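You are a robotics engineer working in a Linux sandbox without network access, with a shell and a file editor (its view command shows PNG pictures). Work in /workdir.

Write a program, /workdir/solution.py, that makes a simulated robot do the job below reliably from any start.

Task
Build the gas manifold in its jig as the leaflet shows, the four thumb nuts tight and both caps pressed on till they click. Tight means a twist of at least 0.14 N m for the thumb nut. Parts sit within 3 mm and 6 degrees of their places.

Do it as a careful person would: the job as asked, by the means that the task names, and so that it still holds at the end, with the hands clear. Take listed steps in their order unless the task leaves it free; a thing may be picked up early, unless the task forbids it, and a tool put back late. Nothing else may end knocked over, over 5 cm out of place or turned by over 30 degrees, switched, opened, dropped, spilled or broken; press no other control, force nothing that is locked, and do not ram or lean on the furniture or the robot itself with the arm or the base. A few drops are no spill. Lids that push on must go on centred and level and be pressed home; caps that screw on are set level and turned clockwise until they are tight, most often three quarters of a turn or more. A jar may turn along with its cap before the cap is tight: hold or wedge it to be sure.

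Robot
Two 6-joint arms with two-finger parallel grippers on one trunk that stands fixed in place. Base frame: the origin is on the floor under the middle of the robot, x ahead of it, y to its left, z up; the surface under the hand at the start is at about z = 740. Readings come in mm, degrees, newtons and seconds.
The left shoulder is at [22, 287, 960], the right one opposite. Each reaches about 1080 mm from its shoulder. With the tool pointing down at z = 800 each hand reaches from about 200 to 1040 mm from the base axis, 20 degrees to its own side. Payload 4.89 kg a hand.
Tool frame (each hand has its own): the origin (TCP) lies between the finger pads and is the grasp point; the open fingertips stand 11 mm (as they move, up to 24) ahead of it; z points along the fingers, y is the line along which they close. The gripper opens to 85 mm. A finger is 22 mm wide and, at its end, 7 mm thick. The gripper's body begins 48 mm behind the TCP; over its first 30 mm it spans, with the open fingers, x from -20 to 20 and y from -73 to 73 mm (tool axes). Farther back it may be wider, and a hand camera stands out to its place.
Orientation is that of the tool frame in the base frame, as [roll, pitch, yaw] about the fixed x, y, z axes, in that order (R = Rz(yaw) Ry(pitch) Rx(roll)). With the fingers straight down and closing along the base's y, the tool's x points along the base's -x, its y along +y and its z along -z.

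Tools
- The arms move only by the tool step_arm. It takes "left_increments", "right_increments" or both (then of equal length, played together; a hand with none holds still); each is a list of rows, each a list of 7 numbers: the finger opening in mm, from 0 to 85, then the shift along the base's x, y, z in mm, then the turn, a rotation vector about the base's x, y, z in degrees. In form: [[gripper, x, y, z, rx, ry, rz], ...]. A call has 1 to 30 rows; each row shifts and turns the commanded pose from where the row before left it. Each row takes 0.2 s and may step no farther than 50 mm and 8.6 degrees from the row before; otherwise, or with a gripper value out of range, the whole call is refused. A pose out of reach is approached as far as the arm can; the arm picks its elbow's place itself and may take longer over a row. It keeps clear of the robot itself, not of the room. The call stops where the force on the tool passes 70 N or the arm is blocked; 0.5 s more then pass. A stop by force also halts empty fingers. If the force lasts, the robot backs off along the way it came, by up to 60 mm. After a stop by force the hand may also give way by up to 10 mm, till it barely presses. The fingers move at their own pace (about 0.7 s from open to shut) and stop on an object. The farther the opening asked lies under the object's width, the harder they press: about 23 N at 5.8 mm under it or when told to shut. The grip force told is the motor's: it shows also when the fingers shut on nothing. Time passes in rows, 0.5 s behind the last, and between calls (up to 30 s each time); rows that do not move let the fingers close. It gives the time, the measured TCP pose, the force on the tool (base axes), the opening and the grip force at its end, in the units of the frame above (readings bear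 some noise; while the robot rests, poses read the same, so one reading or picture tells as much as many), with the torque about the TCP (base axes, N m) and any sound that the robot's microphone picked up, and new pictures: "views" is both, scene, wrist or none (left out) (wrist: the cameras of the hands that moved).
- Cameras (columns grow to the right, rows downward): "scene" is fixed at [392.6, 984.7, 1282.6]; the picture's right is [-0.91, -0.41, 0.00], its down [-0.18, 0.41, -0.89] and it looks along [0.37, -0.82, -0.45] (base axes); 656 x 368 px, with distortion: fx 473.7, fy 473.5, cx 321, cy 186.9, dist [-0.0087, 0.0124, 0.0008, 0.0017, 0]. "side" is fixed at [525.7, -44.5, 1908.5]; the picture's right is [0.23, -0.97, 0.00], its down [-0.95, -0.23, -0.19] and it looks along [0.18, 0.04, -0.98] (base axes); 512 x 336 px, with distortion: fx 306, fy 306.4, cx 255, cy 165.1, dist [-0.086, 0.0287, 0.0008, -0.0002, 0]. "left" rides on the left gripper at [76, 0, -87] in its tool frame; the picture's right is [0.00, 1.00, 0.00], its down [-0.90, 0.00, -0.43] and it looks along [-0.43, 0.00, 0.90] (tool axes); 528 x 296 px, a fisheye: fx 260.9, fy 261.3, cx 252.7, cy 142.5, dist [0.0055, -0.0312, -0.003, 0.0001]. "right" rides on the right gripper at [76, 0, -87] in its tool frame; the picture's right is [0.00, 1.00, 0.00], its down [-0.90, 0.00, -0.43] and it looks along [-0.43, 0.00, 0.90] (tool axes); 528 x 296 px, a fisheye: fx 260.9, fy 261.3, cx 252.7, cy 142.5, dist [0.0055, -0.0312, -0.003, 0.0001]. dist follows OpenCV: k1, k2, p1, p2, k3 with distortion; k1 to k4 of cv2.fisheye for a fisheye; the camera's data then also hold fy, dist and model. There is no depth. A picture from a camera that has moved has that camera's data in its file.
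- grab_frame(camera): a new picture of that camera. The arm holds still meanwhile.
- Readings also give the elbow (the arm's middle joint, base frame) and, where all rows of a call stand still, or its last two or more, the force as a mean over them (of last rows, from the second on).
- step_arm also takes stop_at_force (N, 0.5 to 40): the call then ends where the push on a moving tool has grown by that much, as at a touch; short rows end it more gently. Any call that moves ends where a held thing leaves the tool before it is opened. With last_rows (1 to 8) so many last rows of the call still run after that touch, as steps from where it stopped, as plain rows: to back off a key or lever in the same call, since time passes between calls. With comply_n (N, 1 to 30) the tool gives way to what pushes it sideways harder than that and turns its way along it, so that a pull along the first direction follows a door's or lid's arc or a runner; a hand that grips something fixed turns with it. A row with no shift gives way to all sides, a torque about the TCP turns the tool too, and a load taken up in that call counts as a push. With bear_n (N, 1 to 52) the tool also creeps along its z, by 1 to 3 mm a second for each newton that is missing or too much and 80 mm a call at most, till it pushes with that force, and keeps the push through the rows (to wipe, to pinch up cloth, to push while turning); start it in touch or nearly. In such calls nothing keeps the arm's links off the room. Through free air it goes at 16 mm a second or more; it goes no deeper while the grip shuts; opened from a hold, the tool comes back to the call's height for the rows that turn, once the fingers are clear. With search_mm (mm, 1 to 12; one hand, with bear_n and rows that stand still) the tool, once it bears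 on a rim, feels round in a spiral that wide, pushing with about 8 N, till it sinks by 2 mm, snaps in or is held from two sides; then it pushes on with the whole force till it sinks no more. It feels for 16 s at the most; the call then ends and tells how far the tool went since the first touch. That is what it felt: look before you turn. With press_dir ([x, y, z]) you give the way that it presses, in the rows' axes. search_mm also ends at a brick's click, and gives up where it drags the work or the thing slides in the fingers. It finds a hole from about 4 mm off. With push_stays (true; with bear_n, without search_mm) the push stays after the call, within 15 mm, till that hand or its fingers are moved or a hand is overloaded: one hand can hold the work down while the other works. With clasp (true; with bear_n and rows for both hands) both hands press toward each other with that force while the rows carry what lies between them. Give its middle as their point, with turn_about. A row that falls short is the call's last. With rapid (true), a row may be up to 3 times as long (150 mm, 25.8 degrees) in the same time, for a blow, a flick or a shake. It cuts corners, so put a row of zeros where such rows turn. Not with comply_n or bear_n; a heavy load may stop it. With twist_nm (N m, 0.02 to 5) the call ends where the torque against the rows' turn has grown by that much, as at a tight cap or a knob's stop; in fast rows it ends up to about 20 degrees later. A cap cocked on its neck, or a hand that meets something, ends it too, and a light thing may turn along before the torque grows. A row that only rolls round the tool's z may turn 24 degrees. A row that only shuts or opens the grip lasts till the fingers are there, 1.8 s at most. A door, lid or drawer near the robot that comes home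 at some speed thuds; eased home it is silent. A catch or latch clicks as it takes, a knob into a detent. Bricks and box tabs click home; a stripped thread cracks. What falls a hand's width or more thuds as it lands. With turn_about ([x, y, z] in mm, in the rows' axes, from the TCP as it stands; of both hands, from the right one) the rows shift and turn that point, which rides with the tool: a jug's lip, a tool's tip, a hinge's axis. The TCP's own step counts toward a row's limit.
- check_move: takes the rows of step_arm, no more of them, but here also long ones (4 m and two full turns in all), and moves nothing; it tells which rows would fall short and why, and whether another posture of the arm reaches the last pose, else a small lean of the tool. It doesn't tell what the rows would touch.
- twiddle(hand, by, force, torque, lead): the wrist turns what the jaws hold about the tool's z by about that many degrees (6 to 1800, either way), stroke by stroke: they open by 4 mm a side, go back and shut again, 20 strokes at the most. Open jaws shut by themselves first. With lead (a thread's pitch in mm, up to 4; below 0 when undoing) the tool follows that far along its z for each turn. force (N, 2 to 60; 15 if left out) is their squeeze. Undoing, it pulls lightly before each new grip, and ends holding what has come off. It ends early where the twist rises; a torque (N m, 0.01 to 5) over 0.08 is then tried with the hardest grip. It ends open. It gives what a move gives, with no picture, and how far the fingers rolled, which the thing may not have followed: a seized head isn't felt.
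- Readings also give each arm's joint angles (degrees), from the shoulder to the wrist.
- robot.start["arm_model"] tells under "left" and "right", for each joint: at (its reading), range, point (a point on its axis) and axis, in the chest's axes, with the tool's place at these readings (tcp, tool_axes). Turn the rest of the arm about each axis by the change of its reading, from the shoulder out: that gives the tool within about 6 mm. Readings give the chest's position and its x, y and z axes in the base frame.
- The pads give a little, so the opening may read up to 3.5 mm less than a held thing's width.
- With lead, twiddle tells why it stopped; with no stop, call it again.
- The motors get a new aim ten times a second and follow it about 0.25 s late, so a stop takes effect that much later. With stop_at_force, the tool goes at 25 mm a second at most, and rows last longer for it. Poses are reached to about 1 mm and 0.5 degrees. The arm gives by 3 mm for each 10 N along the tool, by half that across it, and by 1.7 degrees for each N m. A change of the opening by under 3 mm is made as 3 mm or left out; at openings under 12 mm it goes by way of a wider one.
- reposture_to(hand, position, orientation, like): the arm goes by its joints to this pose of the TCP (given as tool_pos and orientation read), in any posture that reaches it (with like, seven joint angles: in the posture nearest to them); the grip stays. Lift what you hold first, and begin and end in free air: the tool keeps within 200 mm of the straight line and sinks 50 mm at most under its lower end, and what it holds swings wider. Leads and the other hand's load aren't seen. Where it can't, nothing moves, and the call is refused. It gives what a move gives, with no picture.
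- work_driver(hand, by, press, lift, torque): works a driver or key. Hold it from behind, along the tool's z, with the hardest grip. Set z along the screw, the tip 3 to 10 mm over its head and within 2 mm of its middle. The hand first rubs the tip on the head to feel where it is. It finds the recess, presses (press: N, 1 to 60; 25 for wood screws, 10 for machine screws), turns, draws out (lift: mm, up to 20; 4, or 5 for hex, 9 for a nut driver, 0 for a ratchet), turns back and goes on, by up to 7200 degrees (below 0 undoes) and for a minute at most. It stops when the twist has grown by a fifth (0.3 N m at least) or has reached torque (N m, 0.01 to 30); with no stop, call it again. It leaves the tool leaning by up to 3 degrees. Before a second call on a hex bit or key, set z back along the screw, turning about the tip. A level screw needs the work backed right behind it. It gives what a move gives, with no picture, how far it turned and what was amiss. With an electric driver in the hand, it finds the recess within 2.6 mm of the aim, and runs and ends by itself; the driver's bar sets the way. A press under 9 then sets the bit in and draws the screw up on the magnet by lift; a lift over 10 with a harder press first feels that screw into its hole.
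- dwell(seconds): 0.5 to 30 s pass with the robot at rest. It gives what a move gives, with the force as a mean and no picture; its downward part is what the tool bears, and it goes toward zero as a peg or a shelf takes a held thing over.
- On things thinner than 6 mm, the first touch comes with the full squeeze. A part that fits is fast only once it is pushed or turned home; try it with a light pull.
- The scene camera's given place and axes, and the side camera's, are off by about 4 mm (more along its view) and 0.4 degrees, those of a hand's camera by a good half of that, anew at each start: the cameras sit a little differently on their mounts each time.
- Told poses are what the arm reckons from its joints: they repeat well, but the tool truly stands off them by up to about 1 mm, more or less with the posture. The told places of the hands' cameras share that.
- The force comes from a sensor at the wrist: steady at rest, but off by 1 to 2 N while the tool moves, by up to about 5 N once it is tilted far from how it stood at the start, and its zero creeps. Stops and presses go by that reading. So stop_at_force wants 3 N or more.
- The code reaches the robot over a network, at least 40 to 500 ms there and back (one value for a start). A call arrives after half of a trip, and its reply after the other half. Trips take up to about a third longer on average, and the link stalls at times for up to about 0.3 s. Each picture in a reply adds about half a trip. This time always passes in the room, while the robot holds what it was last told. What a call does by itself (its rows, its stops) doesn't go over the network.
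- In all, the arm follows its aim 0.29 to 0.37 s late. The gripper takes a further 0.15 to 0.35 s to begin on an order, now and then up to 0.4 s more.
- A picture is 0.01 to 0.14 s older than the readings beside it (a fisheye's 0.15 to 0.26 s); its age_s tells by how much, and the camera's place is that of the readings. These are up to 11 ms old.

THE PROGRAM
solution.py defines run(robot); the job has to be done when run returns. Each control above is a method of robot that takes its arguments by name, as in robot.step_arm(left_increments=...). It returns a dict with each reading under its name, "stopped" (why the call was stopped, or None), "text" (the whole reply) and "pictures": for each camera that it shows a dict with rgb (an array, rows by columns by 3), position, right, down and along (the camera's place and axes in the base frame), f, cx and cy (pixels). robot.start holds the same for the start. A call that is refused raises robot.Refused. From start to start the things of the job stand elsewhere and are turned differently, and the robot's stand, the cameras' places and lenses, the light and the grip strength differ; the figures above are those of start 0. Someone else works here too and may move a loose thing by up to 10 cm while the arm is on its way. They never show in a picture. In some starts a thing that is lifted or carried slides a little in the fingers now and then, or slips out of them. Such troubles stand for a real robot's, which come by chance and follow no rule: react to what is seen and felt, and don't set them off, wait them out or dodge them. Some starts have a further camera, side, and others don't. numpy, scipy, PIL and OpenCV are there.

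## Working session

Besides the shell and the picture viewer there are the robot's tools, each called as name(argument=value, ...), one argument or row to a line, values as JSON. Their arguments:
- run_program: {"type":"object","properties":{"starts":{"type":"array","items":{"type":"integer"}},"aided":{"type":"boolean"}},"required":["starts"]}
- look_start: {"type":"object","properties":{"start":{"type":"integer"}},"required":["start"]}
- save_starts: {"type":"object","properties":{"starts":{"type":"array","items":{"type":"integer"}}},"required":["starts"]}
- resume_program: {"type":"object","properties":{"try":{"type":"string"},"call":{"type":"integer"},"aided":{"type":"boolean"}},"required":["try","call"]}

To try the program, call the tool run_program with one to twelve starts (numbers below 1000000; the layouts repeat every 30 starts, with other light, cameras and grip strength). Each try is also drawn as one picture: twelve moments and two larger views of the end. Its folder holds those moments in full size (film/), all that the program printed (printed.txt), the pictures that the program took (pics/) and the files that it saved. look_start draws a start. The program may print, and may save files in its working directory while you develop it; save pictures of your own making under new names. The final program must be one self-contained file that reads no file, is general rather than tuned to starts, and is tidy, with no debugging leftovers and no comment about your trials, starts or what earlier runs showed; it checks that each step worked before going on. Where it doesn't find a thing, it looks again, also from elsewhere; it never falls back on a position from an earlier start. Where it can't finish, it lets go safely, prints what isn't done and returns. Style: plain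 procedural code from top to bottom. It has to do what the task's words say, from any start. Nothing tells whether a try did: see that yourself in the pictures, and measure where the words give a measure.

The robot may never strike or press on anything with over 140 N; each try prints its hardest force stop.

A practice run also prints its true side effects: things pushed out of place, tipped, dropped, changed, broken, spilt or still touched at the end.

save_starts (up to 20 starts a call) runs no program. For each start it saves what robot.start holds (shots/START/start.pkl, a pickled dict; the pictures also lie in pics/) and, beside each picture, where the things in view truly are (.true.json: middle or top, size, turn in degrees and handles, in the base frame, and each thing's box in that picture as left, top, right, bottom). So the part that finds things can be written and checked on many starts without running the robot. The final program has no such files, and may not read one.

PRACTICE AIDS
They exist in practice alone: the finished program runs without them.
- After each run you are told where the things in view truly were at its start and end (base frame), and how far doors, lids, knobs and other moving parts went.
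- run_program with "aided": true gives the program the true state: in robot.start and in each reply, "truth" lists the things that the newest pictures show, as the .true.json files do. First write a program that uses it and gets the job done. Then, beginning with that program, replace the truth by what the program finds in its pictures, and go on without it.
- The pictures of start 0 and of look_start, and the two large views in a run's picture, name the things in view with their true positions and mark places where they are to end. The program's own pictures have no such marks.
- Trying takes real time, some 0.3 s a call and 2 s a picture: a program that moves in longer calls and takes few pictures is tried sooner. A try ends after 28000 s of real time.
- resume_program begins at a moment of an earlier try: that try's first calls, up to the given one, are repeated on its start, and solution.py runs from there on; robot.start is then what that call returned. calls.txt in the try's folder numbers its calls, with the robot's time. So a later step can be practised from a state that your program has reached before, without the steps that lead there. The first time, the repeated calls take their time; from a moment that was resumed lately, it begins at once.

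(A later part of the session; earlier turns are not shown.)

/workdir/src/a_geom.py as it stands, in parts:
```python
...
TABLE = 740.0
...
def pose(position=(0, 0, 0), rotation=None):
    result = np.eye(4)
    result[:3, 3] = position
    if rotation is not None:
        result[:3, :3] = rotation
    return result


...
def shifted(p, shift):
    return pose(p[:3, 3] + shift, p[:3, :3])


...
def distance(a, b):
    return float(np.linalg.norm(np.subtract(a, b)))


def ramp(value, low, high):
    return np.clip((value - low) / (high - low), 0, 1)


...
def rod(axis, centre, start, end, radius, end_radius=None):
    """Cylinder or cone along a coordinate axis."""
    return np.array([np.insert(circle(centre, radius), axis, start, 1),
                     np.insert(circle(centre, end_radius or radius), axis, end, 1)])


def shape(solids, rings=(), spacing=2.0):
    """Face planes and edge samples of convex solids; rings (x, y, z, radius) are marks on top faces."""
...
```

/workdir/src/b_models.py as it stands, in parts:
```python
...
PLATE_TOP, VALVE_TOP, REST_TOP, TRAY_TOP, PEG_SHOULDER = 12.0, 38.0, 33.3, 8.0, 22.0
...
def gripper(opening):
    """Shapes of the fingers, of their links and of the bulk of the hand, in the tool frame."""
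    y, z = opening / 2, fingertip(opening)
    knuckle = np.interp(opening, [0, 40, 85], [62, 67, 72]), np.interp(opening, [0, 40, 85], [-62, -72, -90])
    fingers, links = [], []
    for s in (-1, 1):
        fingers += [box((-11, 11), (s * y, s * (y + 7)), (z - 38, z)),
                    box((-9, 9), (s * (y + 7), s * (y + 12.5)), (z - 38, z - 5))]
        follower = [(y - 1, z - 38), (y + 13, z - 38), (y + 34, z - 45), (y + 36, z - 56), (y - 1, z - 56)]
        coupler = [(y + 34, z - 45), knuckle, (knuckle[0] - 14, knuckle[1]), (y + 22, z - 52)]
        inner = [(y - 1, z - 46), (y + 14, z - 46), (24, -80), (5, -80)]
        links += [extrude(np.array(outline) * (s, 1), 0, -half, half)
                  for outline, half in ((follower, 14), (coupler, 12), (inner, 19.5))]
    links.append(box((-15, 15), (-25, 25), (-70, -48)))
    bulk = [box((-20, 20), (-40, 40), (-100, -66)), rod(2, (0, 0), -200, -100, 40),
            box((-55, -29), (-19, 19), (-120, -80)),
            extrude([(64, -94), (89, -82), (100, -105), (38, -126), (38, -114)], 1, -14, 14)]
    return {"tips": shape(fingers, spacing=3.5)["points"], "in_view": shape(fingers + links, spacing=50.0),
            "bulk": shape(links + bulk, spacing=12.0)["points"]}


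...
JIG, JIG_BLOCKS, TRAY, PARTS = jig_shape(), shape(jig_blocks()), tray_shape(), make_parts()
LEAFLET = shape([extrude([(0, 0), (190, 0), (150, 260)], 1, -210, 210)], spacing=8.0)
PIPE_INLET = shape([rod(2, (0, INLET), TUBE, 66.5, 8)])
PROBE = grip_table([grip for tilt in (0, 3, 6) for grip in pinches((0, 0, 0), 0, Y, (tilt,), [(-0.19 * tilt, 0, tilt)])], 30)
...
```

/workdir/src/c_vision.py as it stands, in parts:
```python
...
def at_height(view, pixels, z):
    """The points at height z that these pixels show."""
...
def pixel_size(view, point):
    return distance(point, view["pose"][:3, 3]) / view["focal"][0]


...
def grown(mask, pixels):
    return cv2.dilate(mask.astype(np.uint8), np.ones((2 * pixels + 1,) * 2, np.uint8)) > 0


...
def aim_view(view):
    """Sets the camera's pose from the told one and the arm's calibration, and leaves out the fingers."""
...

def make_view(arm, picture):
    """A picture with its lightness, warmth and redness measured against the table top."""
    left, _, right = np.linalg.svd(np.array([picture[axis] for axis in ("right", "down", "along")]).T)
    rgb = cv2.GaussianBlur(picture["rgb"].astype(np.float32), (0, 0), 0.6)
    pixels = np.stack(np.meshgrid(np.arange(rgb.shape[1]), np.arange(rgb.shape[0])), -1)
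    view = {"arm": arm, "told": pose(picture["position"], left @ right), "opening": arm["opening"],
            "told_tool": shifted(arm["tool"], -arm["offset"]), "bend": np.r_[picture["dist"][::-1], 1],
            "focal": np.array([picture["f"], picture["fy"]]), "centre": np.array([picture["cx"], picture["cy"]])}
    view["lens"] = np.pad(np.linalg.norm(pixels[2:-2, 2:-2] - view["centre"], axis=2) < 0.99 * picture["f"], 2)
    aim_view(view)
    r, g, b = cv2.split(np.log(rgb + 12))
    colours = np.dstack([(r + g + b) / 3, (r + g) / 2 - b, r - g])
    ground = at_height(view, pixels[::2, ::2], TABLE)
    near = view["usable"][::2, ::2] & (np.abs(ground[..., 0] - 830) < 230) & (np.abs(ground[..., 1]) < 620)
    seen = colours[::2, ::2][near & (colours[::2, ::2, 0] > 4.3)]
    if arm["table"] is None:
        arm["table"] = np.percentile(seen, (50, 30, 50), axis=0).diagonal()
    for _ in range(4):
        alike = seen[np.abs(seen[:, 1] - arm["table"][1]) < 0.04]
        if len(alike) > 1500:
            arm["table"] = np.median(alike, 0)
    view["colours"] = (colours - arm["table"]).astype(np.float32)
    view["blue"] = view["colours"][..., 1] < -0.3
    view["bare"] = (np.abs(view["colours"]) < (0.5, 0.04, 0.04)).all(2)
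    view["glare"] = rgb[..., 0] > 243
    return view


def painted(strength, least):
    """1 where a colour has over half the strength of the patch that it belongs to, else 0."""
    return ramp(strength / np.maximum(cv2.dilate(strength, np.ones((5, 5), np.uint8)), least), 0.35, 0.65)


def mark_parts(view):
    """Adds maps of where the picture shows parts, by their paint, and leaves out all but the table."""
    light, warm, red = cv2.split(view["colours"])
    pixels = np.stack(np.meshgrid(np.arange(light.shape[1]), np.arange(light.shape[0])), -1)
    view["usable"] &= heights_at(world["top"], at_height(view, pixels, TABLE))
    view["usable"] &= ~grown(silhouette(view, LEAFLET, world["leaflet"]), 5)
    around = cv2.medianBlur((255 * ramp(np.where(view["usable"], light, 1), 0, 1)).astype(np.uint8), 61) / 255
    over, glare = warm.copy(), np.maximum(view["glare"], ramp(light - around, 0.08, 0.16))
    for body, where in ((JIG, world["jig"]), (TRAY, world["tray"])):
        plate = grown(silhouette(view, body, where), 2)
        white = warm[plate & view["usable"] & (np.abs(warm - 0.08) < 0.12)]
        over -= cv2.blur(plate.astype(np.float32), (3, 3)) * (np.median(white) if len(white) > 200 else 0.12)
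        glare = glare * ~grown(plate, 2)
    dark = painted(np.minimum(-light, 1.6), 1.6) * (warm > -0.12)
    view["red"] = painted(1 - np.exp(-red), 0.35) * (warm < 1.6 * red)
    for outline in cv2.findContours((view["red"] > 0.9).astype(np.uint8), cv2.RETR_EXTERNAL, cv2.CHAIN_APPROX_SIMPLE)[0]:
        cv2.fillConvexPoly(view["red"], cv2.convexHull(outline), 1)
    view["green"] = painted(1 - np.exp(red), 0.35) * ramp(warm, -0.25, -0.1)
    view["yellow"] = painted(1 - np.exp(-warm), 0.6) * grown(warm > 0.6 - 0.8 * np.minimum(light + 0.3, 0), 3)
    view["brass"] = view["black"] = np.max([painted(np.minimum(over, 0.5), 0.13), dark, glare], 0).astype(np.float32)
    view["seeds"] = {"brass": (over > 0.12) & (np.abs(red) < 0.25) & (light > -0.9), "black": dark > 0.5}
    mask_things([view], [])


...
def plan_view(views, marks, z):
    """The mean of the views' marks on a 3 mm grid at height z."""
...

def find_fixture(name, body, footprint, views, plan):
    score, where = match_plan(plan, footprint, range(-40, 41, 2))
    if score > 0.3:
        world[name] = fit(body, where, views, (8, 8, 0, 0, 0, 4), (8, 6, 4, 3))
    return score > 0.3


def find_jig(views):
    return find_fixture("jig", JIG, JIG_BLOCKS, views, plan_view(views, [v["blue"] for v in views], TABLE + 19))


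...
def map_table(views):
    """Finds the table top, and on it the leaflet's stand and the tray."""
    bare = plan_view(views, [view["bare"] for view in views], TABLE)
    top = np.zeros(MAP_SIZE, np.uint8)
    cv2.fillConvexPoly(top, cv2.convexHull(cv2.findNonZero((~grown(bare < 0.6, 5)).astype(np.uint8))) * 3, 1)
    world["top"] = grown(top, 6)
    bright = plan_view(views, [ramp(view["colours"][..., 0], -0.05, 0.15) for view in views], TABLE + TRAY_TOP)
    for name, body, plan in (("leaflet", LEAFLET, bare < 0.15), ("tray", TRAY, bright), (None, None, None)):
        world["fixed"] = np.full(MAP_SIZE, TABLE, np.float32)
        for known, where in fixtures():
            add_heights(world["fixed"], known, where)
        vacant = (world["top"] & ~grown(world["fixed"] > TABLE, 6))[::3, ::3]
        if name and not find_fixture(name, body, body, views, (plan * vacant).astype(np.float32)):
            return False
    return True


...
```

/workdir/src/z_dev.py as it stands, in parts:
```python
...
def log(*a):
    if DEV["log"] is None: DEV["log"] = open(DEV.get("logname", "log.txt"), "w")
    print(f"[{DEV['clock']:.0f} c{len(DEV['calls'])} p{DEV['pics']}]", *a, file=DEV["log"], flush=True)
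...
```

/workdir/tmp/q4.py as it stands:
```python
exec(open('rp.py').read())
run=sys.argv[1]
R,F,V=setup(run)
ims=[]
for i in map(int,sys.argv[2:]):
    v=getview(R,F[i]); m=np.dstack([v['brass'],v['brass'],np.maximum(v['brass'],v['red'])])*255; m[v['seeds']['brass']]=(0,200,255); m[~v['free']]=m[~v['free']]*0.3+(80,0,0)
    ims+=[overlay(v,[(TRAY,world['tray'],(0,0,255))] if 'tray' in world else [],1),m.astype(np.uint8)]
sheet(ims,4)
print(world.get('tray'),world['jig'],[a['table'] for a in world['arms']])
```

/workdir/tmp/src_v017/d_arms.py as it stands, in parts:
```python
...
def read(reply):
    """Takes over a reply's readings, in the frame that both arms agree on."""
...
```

View /workdir/tmp/a.png

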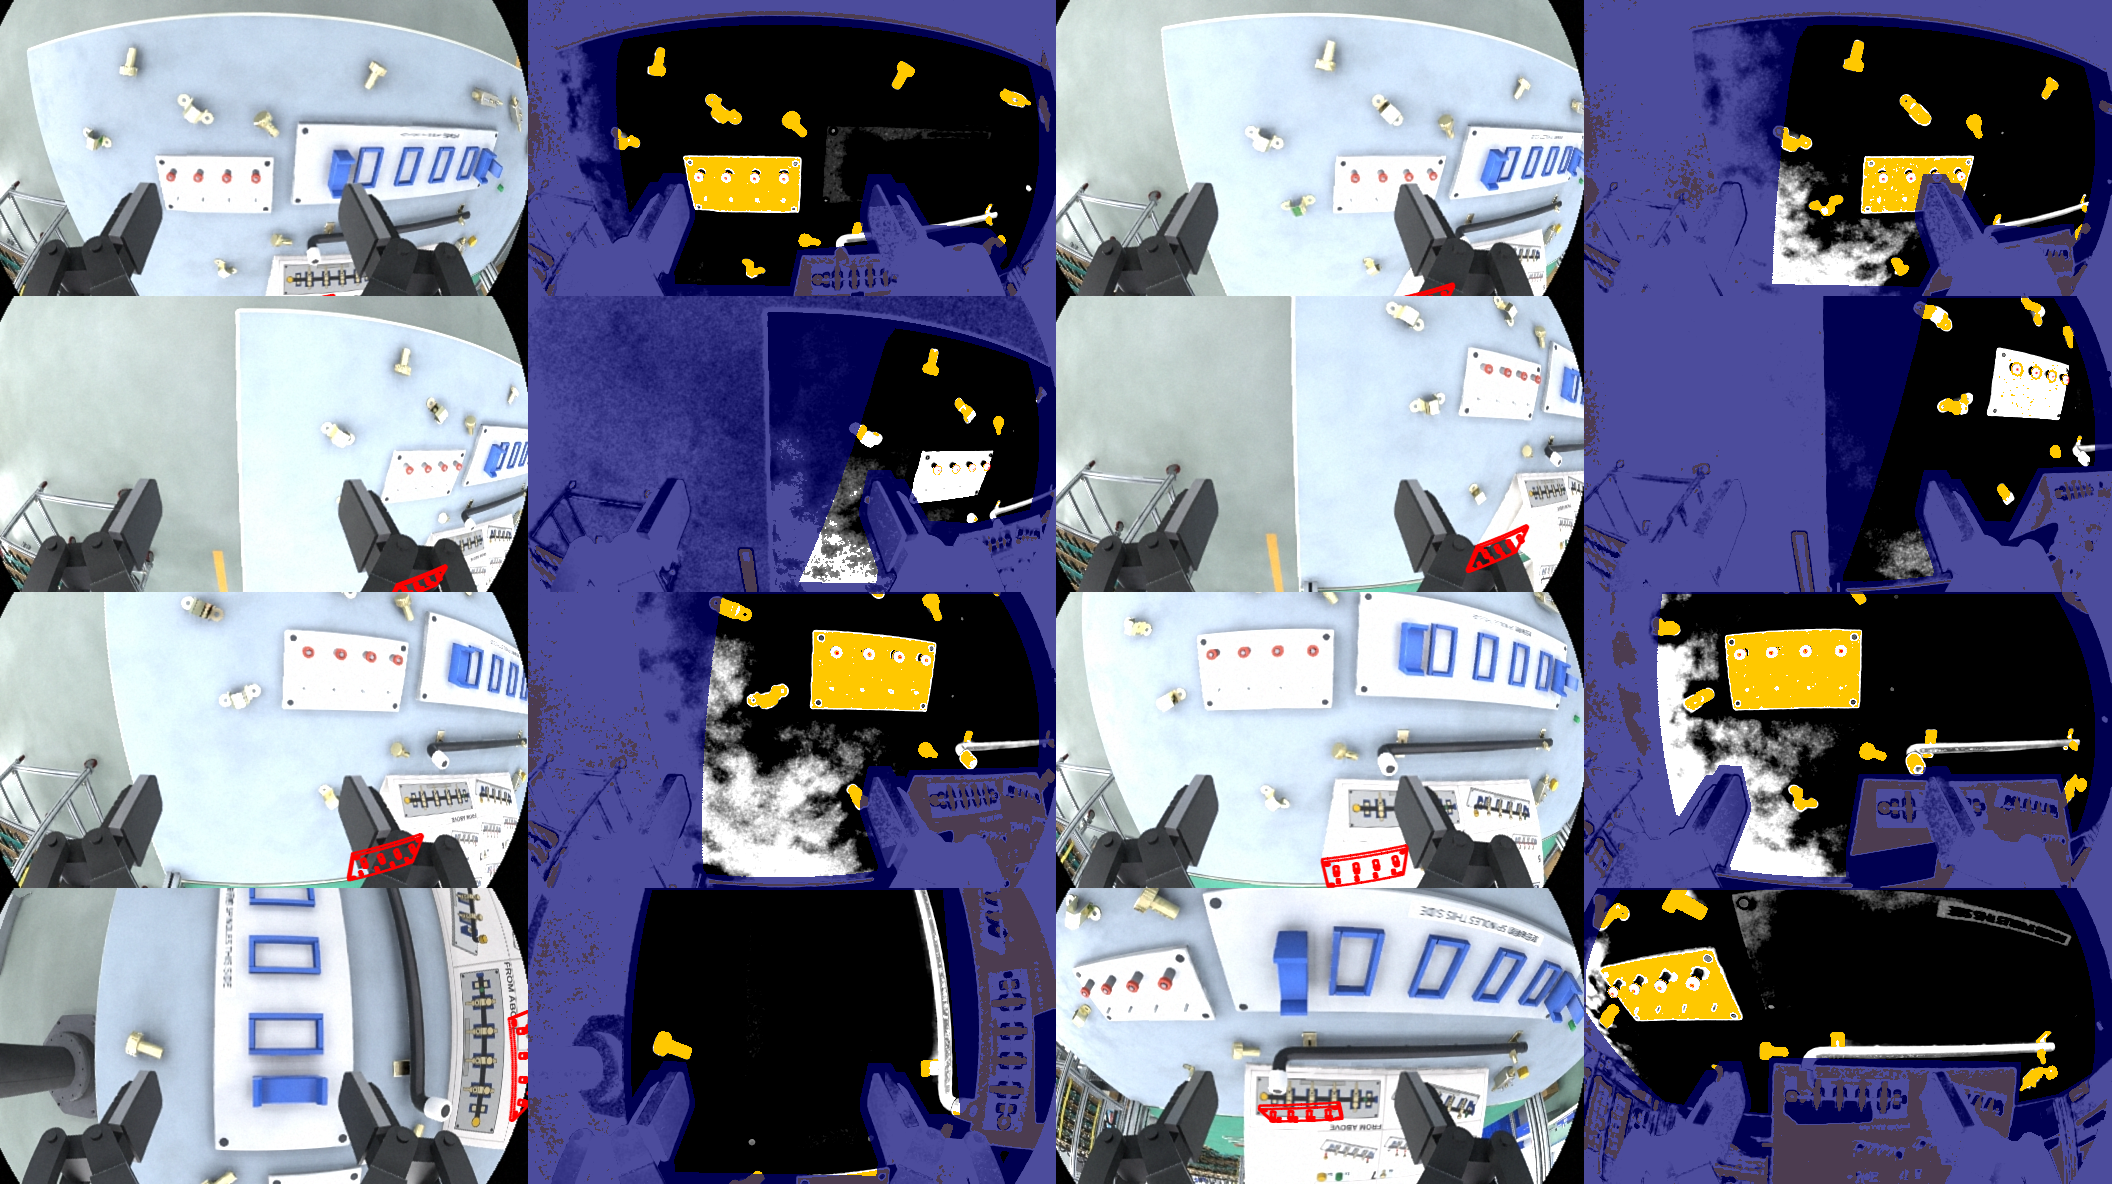

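```bash
cd /workdir; tail -3 tmp/o1.txt; tail -25 tmp/replay.txt | cut -c1-160; for d in runs/01[478]_*; do echo == $d $(tail -1 $d/log.txt | cut -c1-60); grep -B4 -A6 "slipped" $d/log.txt | grep -E "slipped|grasp|found|search|held t" | cut -c1-130 | sed 's/  */ /g'; done
```

```text
50 step_arm 5 232 MB
60 step_arm 5 237 MB
70 grab_frame 5 250 MB
[87 c47 p22] jig [805.  162.5 740. ] [(array([-0.8,  0.1, -2.1]), array([0. , 0. , 0.6])), (array([0.8, 2. , 2.1]), array([-0.1,  0.5, -1.1]))]
== runs/014_start18 [1561 c775 p116] ## not done: []
[1125 c571 p90] grasp opening 21.6
[1127 c572 p90] step_arm stopped in row 3 (right hand): the held thing left the tool; the commanded {}
[1127 c572 p90] ## the nut slipped out of the fingers
[1134 c577 p92] found nut [693. -96. 749.] tilt 78 s0.90 true-est [-0.2 0.5 -0.1] tilt 77 shown 1.00
[1147 c583 p92] grasp opening 21.6
== runs/014_start28 [2430 c1420 p430] ## not done: ['inlet cap']
== runs/014_start6 [2359 c1130 p265] ## not done: []
== runs/014_start9 [1205 c690 p105] ## not done: []
== runs/017_start1 [1051 c540 p127] ## Not done: valve, seal, seal, seal, seal,
== runs/017_start11 [2229 c846 p115] ## The manifold is built.
[594 c311 p62] grasp opening 18.0
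[598 c313 p62] step_arm stopped in row 9 (left hand): the held thing left the tool; the commanded p {}
[598 c313 p62] ## the saddle slipped out of the fingers
[600 c314 p62] search saddle 0 [751.6 21.4 802.2]
[613 c320 p65] found saddle [666. -66. 752.] tilt 0 s0.83 true-est [0.3 1.4 0.5] tilt 0 shown 1.00
[620 c324 p67] found saddle [666. -66. 752.] tilt 0 s0.88 true-est [-0.3 1.3 0.4] tilt 0 shown 1.00
== runs/017_start17 [2177 c874 p120] ## The manifold is built.
== runs/017_start22 [2022 c823 p107] ## The manifold is built.
== runs/018_start1 [2974 c1133 p201] STRIP 0.55 (251.0, 0)
== runs/018_start14 [2368 c939 p141] STRIP 0.26 (320.0, 0)
[352 c191 p45] grasp opening 25.5
[354 c192 p45] step_arm stopped in row 4 (left hand): the held thing left the tool; the commanded p {}
[354 c192 p45] ## the valve slipped out of the fingers
[356 c193 p45] search valve 0 [1023.5 396.1 761.2]
[366 c199 p48] found valve [1025. 388. 760.] tilt 0 s0.88 true-est [0.8 0.6 0.2] tilt 0 shown 1.00
[377 c204 p50] found valve [1025. 389. 759.] tilt 0 s0.87 true-est [0.5 0.3 0.5] tilt 0 shown 1.00
[719 c413 p88] grasp opening 18.0
[723 c415 p88] step_arm stopped in row 7 (left hand): the held thing left the tool; the commanded p {}
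[723 c415 p88] ## the saddle slipped out of the fingers
[724 c416 p88] search saddle 0 [834.3 204.2 817.7]
[737 c422 p91] found saddle [730. 207. 752.] tilt 136 s0.75 true-est [ 1. 1. -0.3] tilt 134 shown 1.00
[742 c426 p93] found saddle [764. 26. 752.] tilt 0 s0.84 true-est [0.1 0.3 0.4] tilt 0 shown 1.00
== runs/018_start24 [1942 c787 p106] ## The manifold is built.
== runs/018_start26 [2392 c884 p119] STRIP 0.42 (227.0, 1)
[840 c454 p79] grasp opening 18.0
[842 c455 p79] step_arm stopped in row 3 (right hand): the held thing left the tool; the commanded {}
[842 c455 p79] ## the saddle slipped out of the fingers
[844 c456 p79] search saddle 0 [ 985.2 -285.7 757.6]
[855 c462 p82] found saddle [ 987. -285. 752.] tilt 0 s0.88 true-est [ 0.1 -0.3 0.3] tilt 0 shown 1.00
[864 c466 p84] found saddle [ 988. -286. 751.] tilt 0 s0.90 true-est [-0.6 0.5 0.5] tilt 0 shown 1.00
```

```bash
cd /workdir; cp -r src tmp/src_v019; python - <<'EOF'
import re
p='src/c_vision.py'; s=open(p).read()
old=s[s.index("def make_view("):s.index("def painted(")]
new='''def against_table(rgb, table):
    """Lightness, warmth and redness against the table's colour. A channel at its limit is taken to be no
    darker than the table's would be, so that an overexposed table still passes for table."""
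    levels = np.log(rgb + 12) - table
    r, g, b = np.moveaxis(levels + ramp(rgb, 244, 251) * np.maximum(levels[..., :1] - levels, 0), -1, 0)
    return np.stack([(r + g + b) / 3, (r + g) / 2 - b, r - g], -1).astype(np.float32)


def table_colour(seen, last):
    """The commonest bluish grey among these pixels, as logarithms, starting from the last one found."""
    levels = np.log(seen[(seen.max(1) < 246) & (seen.min(1) > 60)] + 12)
    if last is None:
        warm = levels @ (0.5, 0.5, -1)
        last = np.median(levels[np.abs(warm - np.percentile(warm[warm > -0.25], 30)) < 0.04], 0)
    for _ in range(4):
        alike = levels[(np.abs((levels - last) @ [(0.5, 1), (0.5, -1), (-1, 0)]) < 0.04).all(1)]
        last = np.median(alike, 0) if len(alike) > 1000 else last
    light, warm, _ = against_table(seen, last).T
    light = light[(np.abs(warm) < 0.04) & (light > -1)]
    return last + (np.median(light) if len(light) > 1500 else 0)


def make_view(arm, picture):
    """A picture with its colours measured against the table top."""
    left, _, right = np.linalg.svd(np.array([picture[axis] for axis in ("right", "down", "along")]).T)
    rgb = cv2.GaussianBlur(picture["rgb"].astype(np.float32), (0, 0), 0.6)
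    pixels = np.stack(np.meshgrid(np.arange(rgb.shape[1]), np.arange(rgb.shape[0])), -1)
    view = {"arm": arm, "told": pose(picture["position"], left @ right), "opening": arm["opening"],
            "told_tool": shifted(arm["tool"], -arm["offset"]), "bend": np.r_[picture["dist"][::-1], 1],
            "focal": np.array([picture["f"], picture["fy"]]), "centre": np.array([picture["cx"], picture["cy"]])}
    view["lens"] = np.pad(np.linalg.norm(pixels[2:-2, 2:-2] - view["centre"], axis=2) < 0.99 * picture["f"], 2)
    aim_view(view)
    ground = at_height(view, pixels[::2, ::2], TABLE)
    near = view["usable"][::2, ::2] & (np.abs(ground[..., 0] - 830) < 230) & (np.abs(ground[..., 1] - 50) < 550)
    arm["table"] = table_colour(rgb[::2, ::2][near], arm["table"])
    view["colours"] = against_table(rgb, arm["table"])
    _, warm, red = cv2.split(view["colours"])
    view["blue"] = warm < -0.3
    view["red"] = painted(1 - np.exp(-red), 0.35) * (warm < 1.6 * red)
    view["bare"] = (np.abs(view["colours"]) < (0.5, 0.04, 0.04)).all(2)
    view["glare"] = rgb[..., 0] > 243
    return view


'''
s=s.replace(old,new)
s=s.replace('''    view["red"] = painted(1 - np.exp(-red), 0.35) * (warm < 1.6 * red)
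    for outline''','''    for outline''')
s=s.replace('''    over, glare = warm.copy(), np.maximum(view["glare"], ramp(light - around, 0.08, 0.16))
''','''    over, glare = warm.copy(), ramp(light - around + 0.1 * view["glare"], 0.1, 0.16)
''')
s=s.replace('''    return distance(point, view["pose"][:3, 3]) / view["focal"][0]''','''    return max(distance(point, view["pose"][:3, 3]), 50) / view["focal"][0]''')
old=s[s.index("def find_fixture("):s.index("def find_jig(")]
s=s.replace('''    bright = plan_view(views, [ramp(view["colours"][..., 0], -0.05, 0.15) for view in views], TABLE + TRAY_TOP)
    for name, body, plan in (("leaflet", LEAFLET, bare < 0.15), ("tray", TRAY, bright), (None, None, None)):
''','''    red = plan_view(views, [view["red"] for view in views], TABLE + PEG_SHOULDER + 2)
    for name, body, marks, plan in (("leaflet", LEAFLET, LEAFLET, bare < 0.15), ("tray", TRAY, TRAY_SEALS, red),
                                    (None,) * 4):
''')
s=s.replace("not find_fixture(name, body, body, views,","not find_fixture(name, body, marks, views,")
open(p,'w').write(s)
p='src/b_models.py'; s=open(p).read()
s=s.replace("PIPE_INLET = ","TRAY_SEALS = shape([rod(2, (-26, y), PEG_SHOULDER, PEG_SHOULDER + 4, 6) for y in (-60, -20, 20, 60)])\nPIPE_INLET = ")
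open(p,'w').write(s)
EOF
cd tmp; python q4.py 019_start58 7 8 9 10 11 12 13 14; tail -3 o1.txt; tail -25 replay.txt | cut -c1-160 | grep -A25 Traceback
```

```text
[[   1.     -0.     -0.    839.11]
 [   0.      1.     -0.   -125.65]
 [   0.      0.      1.    740.  ]
 [   0.      0.      0.      1.  ]] [[  1.     0.     0.   804.89]
 [ -0.     1.     0.   212.91]
 [  0.     0.     1.   740.  ]
 [  0.     0.     0.     1.  ]] [array([5.23, 5.3 , 5.38], dtype=float32), array([5.4 , 5.47, 5.56], dtype=float32)]
50 step_arm 5 232 MB
60 step_arm 5 237 MB
70 grab_frame 5 250 MB
```

View /workdir/tmp/a.png

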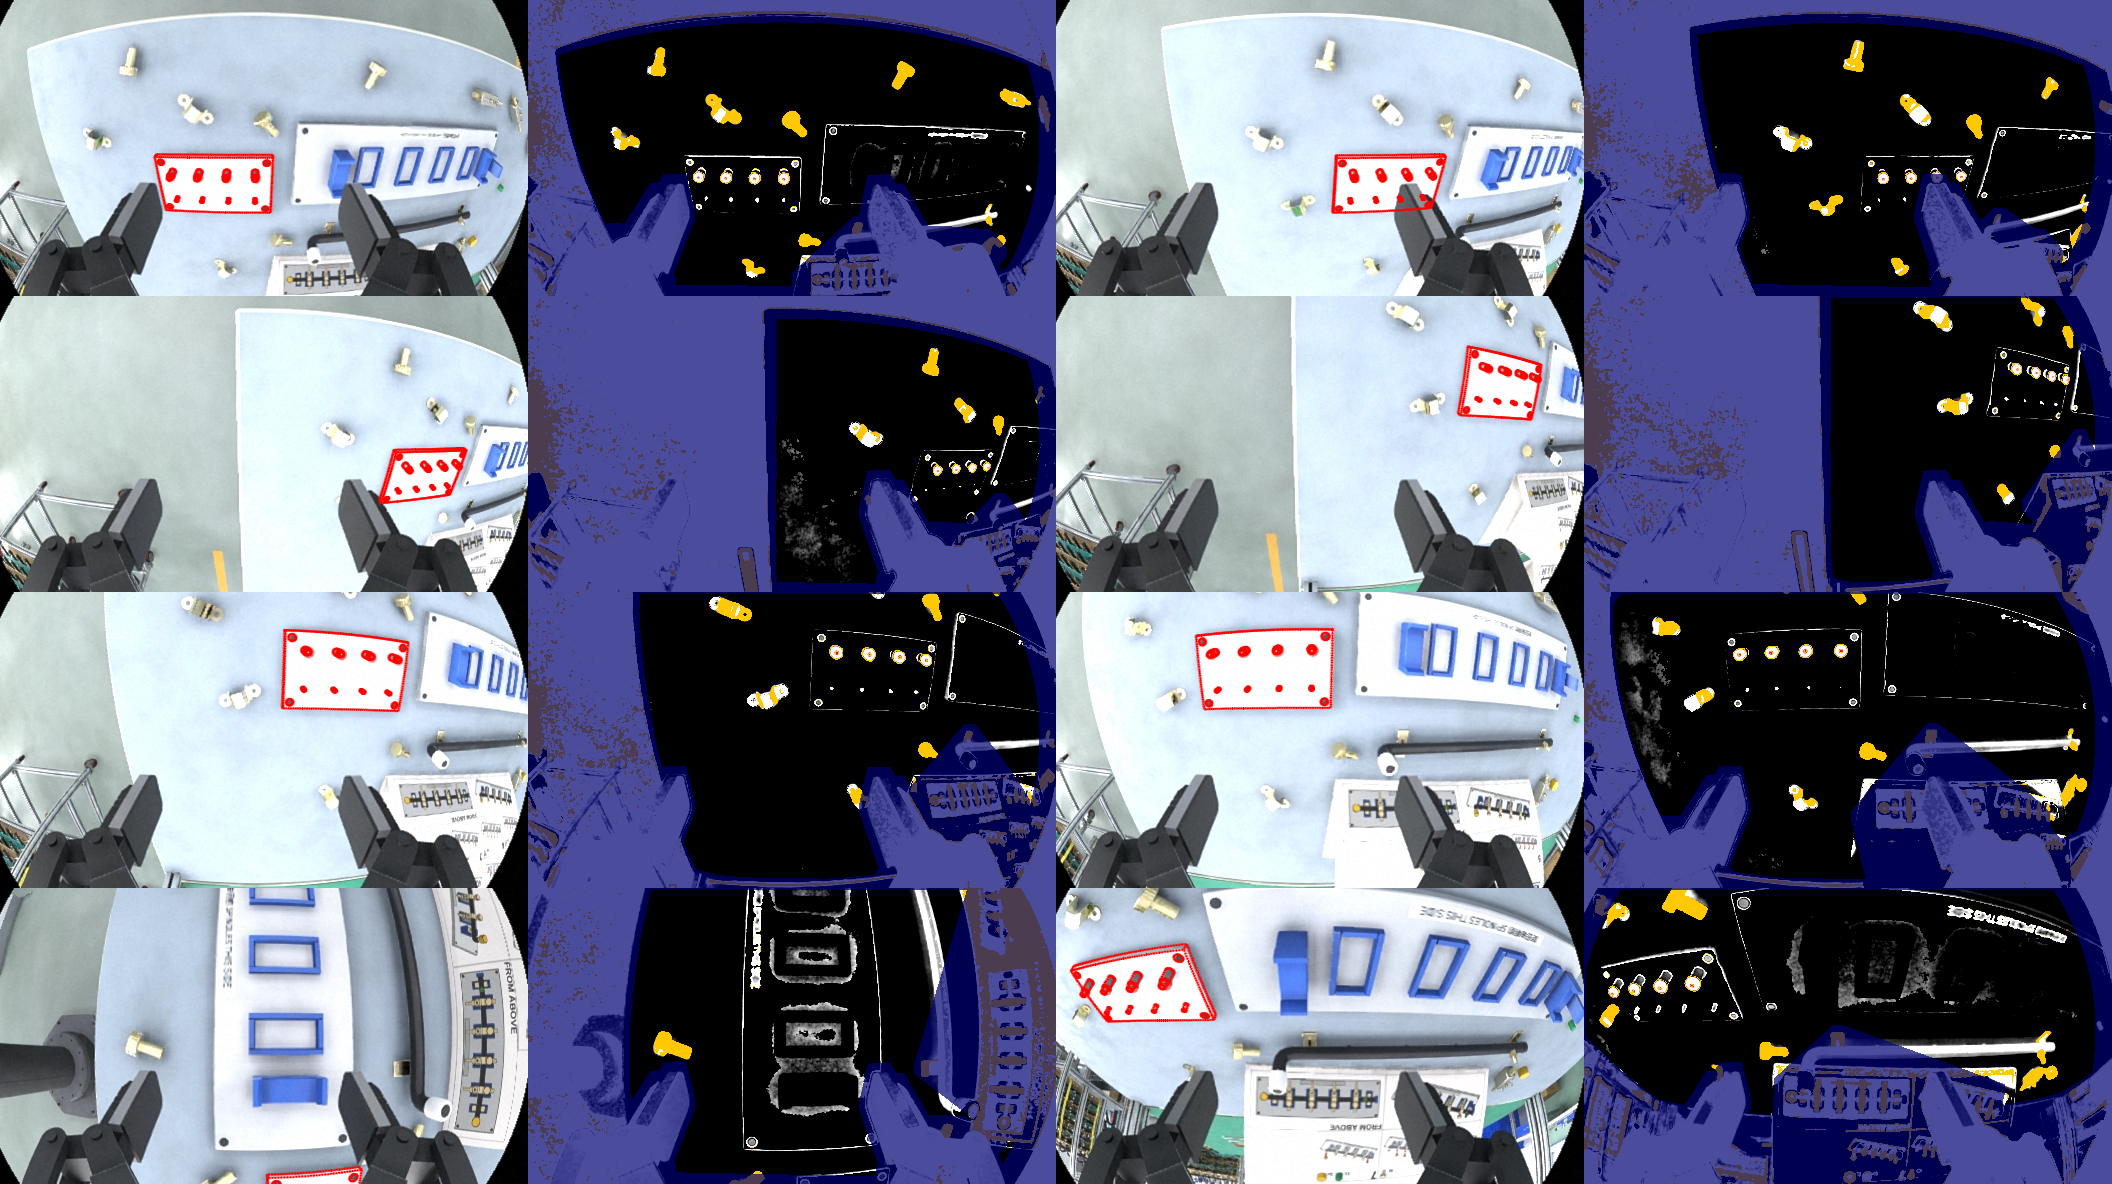

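```bash
cd /workdir; python - <<'EOF'
p='src/c_vision.py'; s=open(p).read()
s=s.replace('''    view["bare"] = (np.abs(view["colours"]) < (0.5, 0.04, 0.04)).all(2)
    view["glare"] = rgb[..., 0] > 243
''','''    view["glare"], view["clipped"] = rgb[..., 0] > 243, rgb.max(2) > 243
    view["bare"] = (np.abs(view["colours"]) < (0.5, 0.04, 0.04)).all(2) * (1 - 0.5 * view["glare"])
''')
s=s.replace('0.1 * view["glare"], 0.1, 0.16)','0.06 * view["glare"], 0.09, 0.16)')
s=s.replace('white = warm[plate & view["usable"] & (np.abs(warm - 0.08) < 0.12)]','white = warm[plate & view["usable"] & ~view["clipped"] & (np.abs(warm - 0.08) < 0.12)]')
s=s.replace("~grown(bare < 0.6, 5)","~grown(bare < 0.4, 5)")
s=s.replace('LEAFLET, LEAFLET, bare < 0.15)','LEAFLET, LEAFLET, 1 - bare)')
open(p,'w').write(s)
EOF
cd tmp; python q4.py 019_start35 6 7 8 9 11 12 13 14; tail -3 o1.txt; tail -25 replay.txt | cut -c1-160 | grep -A25 Traceback
```

```text
[[   1.      0.     -0.    839.36]
 [  -0.      1.      0.   -173.55]
 [   0.     -0.      1.    740.  ]
 [   0.      0.      0.      1.  ]] [[  1.    -0.     0.   805.  ]
 [  0.     1.     0.   162.55]
 [  0.     0.     1.   740.  ]
 [  0.     0.     0.     1.  ]] [array([5.08, 5.16, 5.18], dtype=float32), array([5.58, 5.65, 5.7 ], dtype=float32)]
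50 step_arm 5 232 MB
60 step_arm 5 237 MB
70 grab_frame 5 250 MB
```

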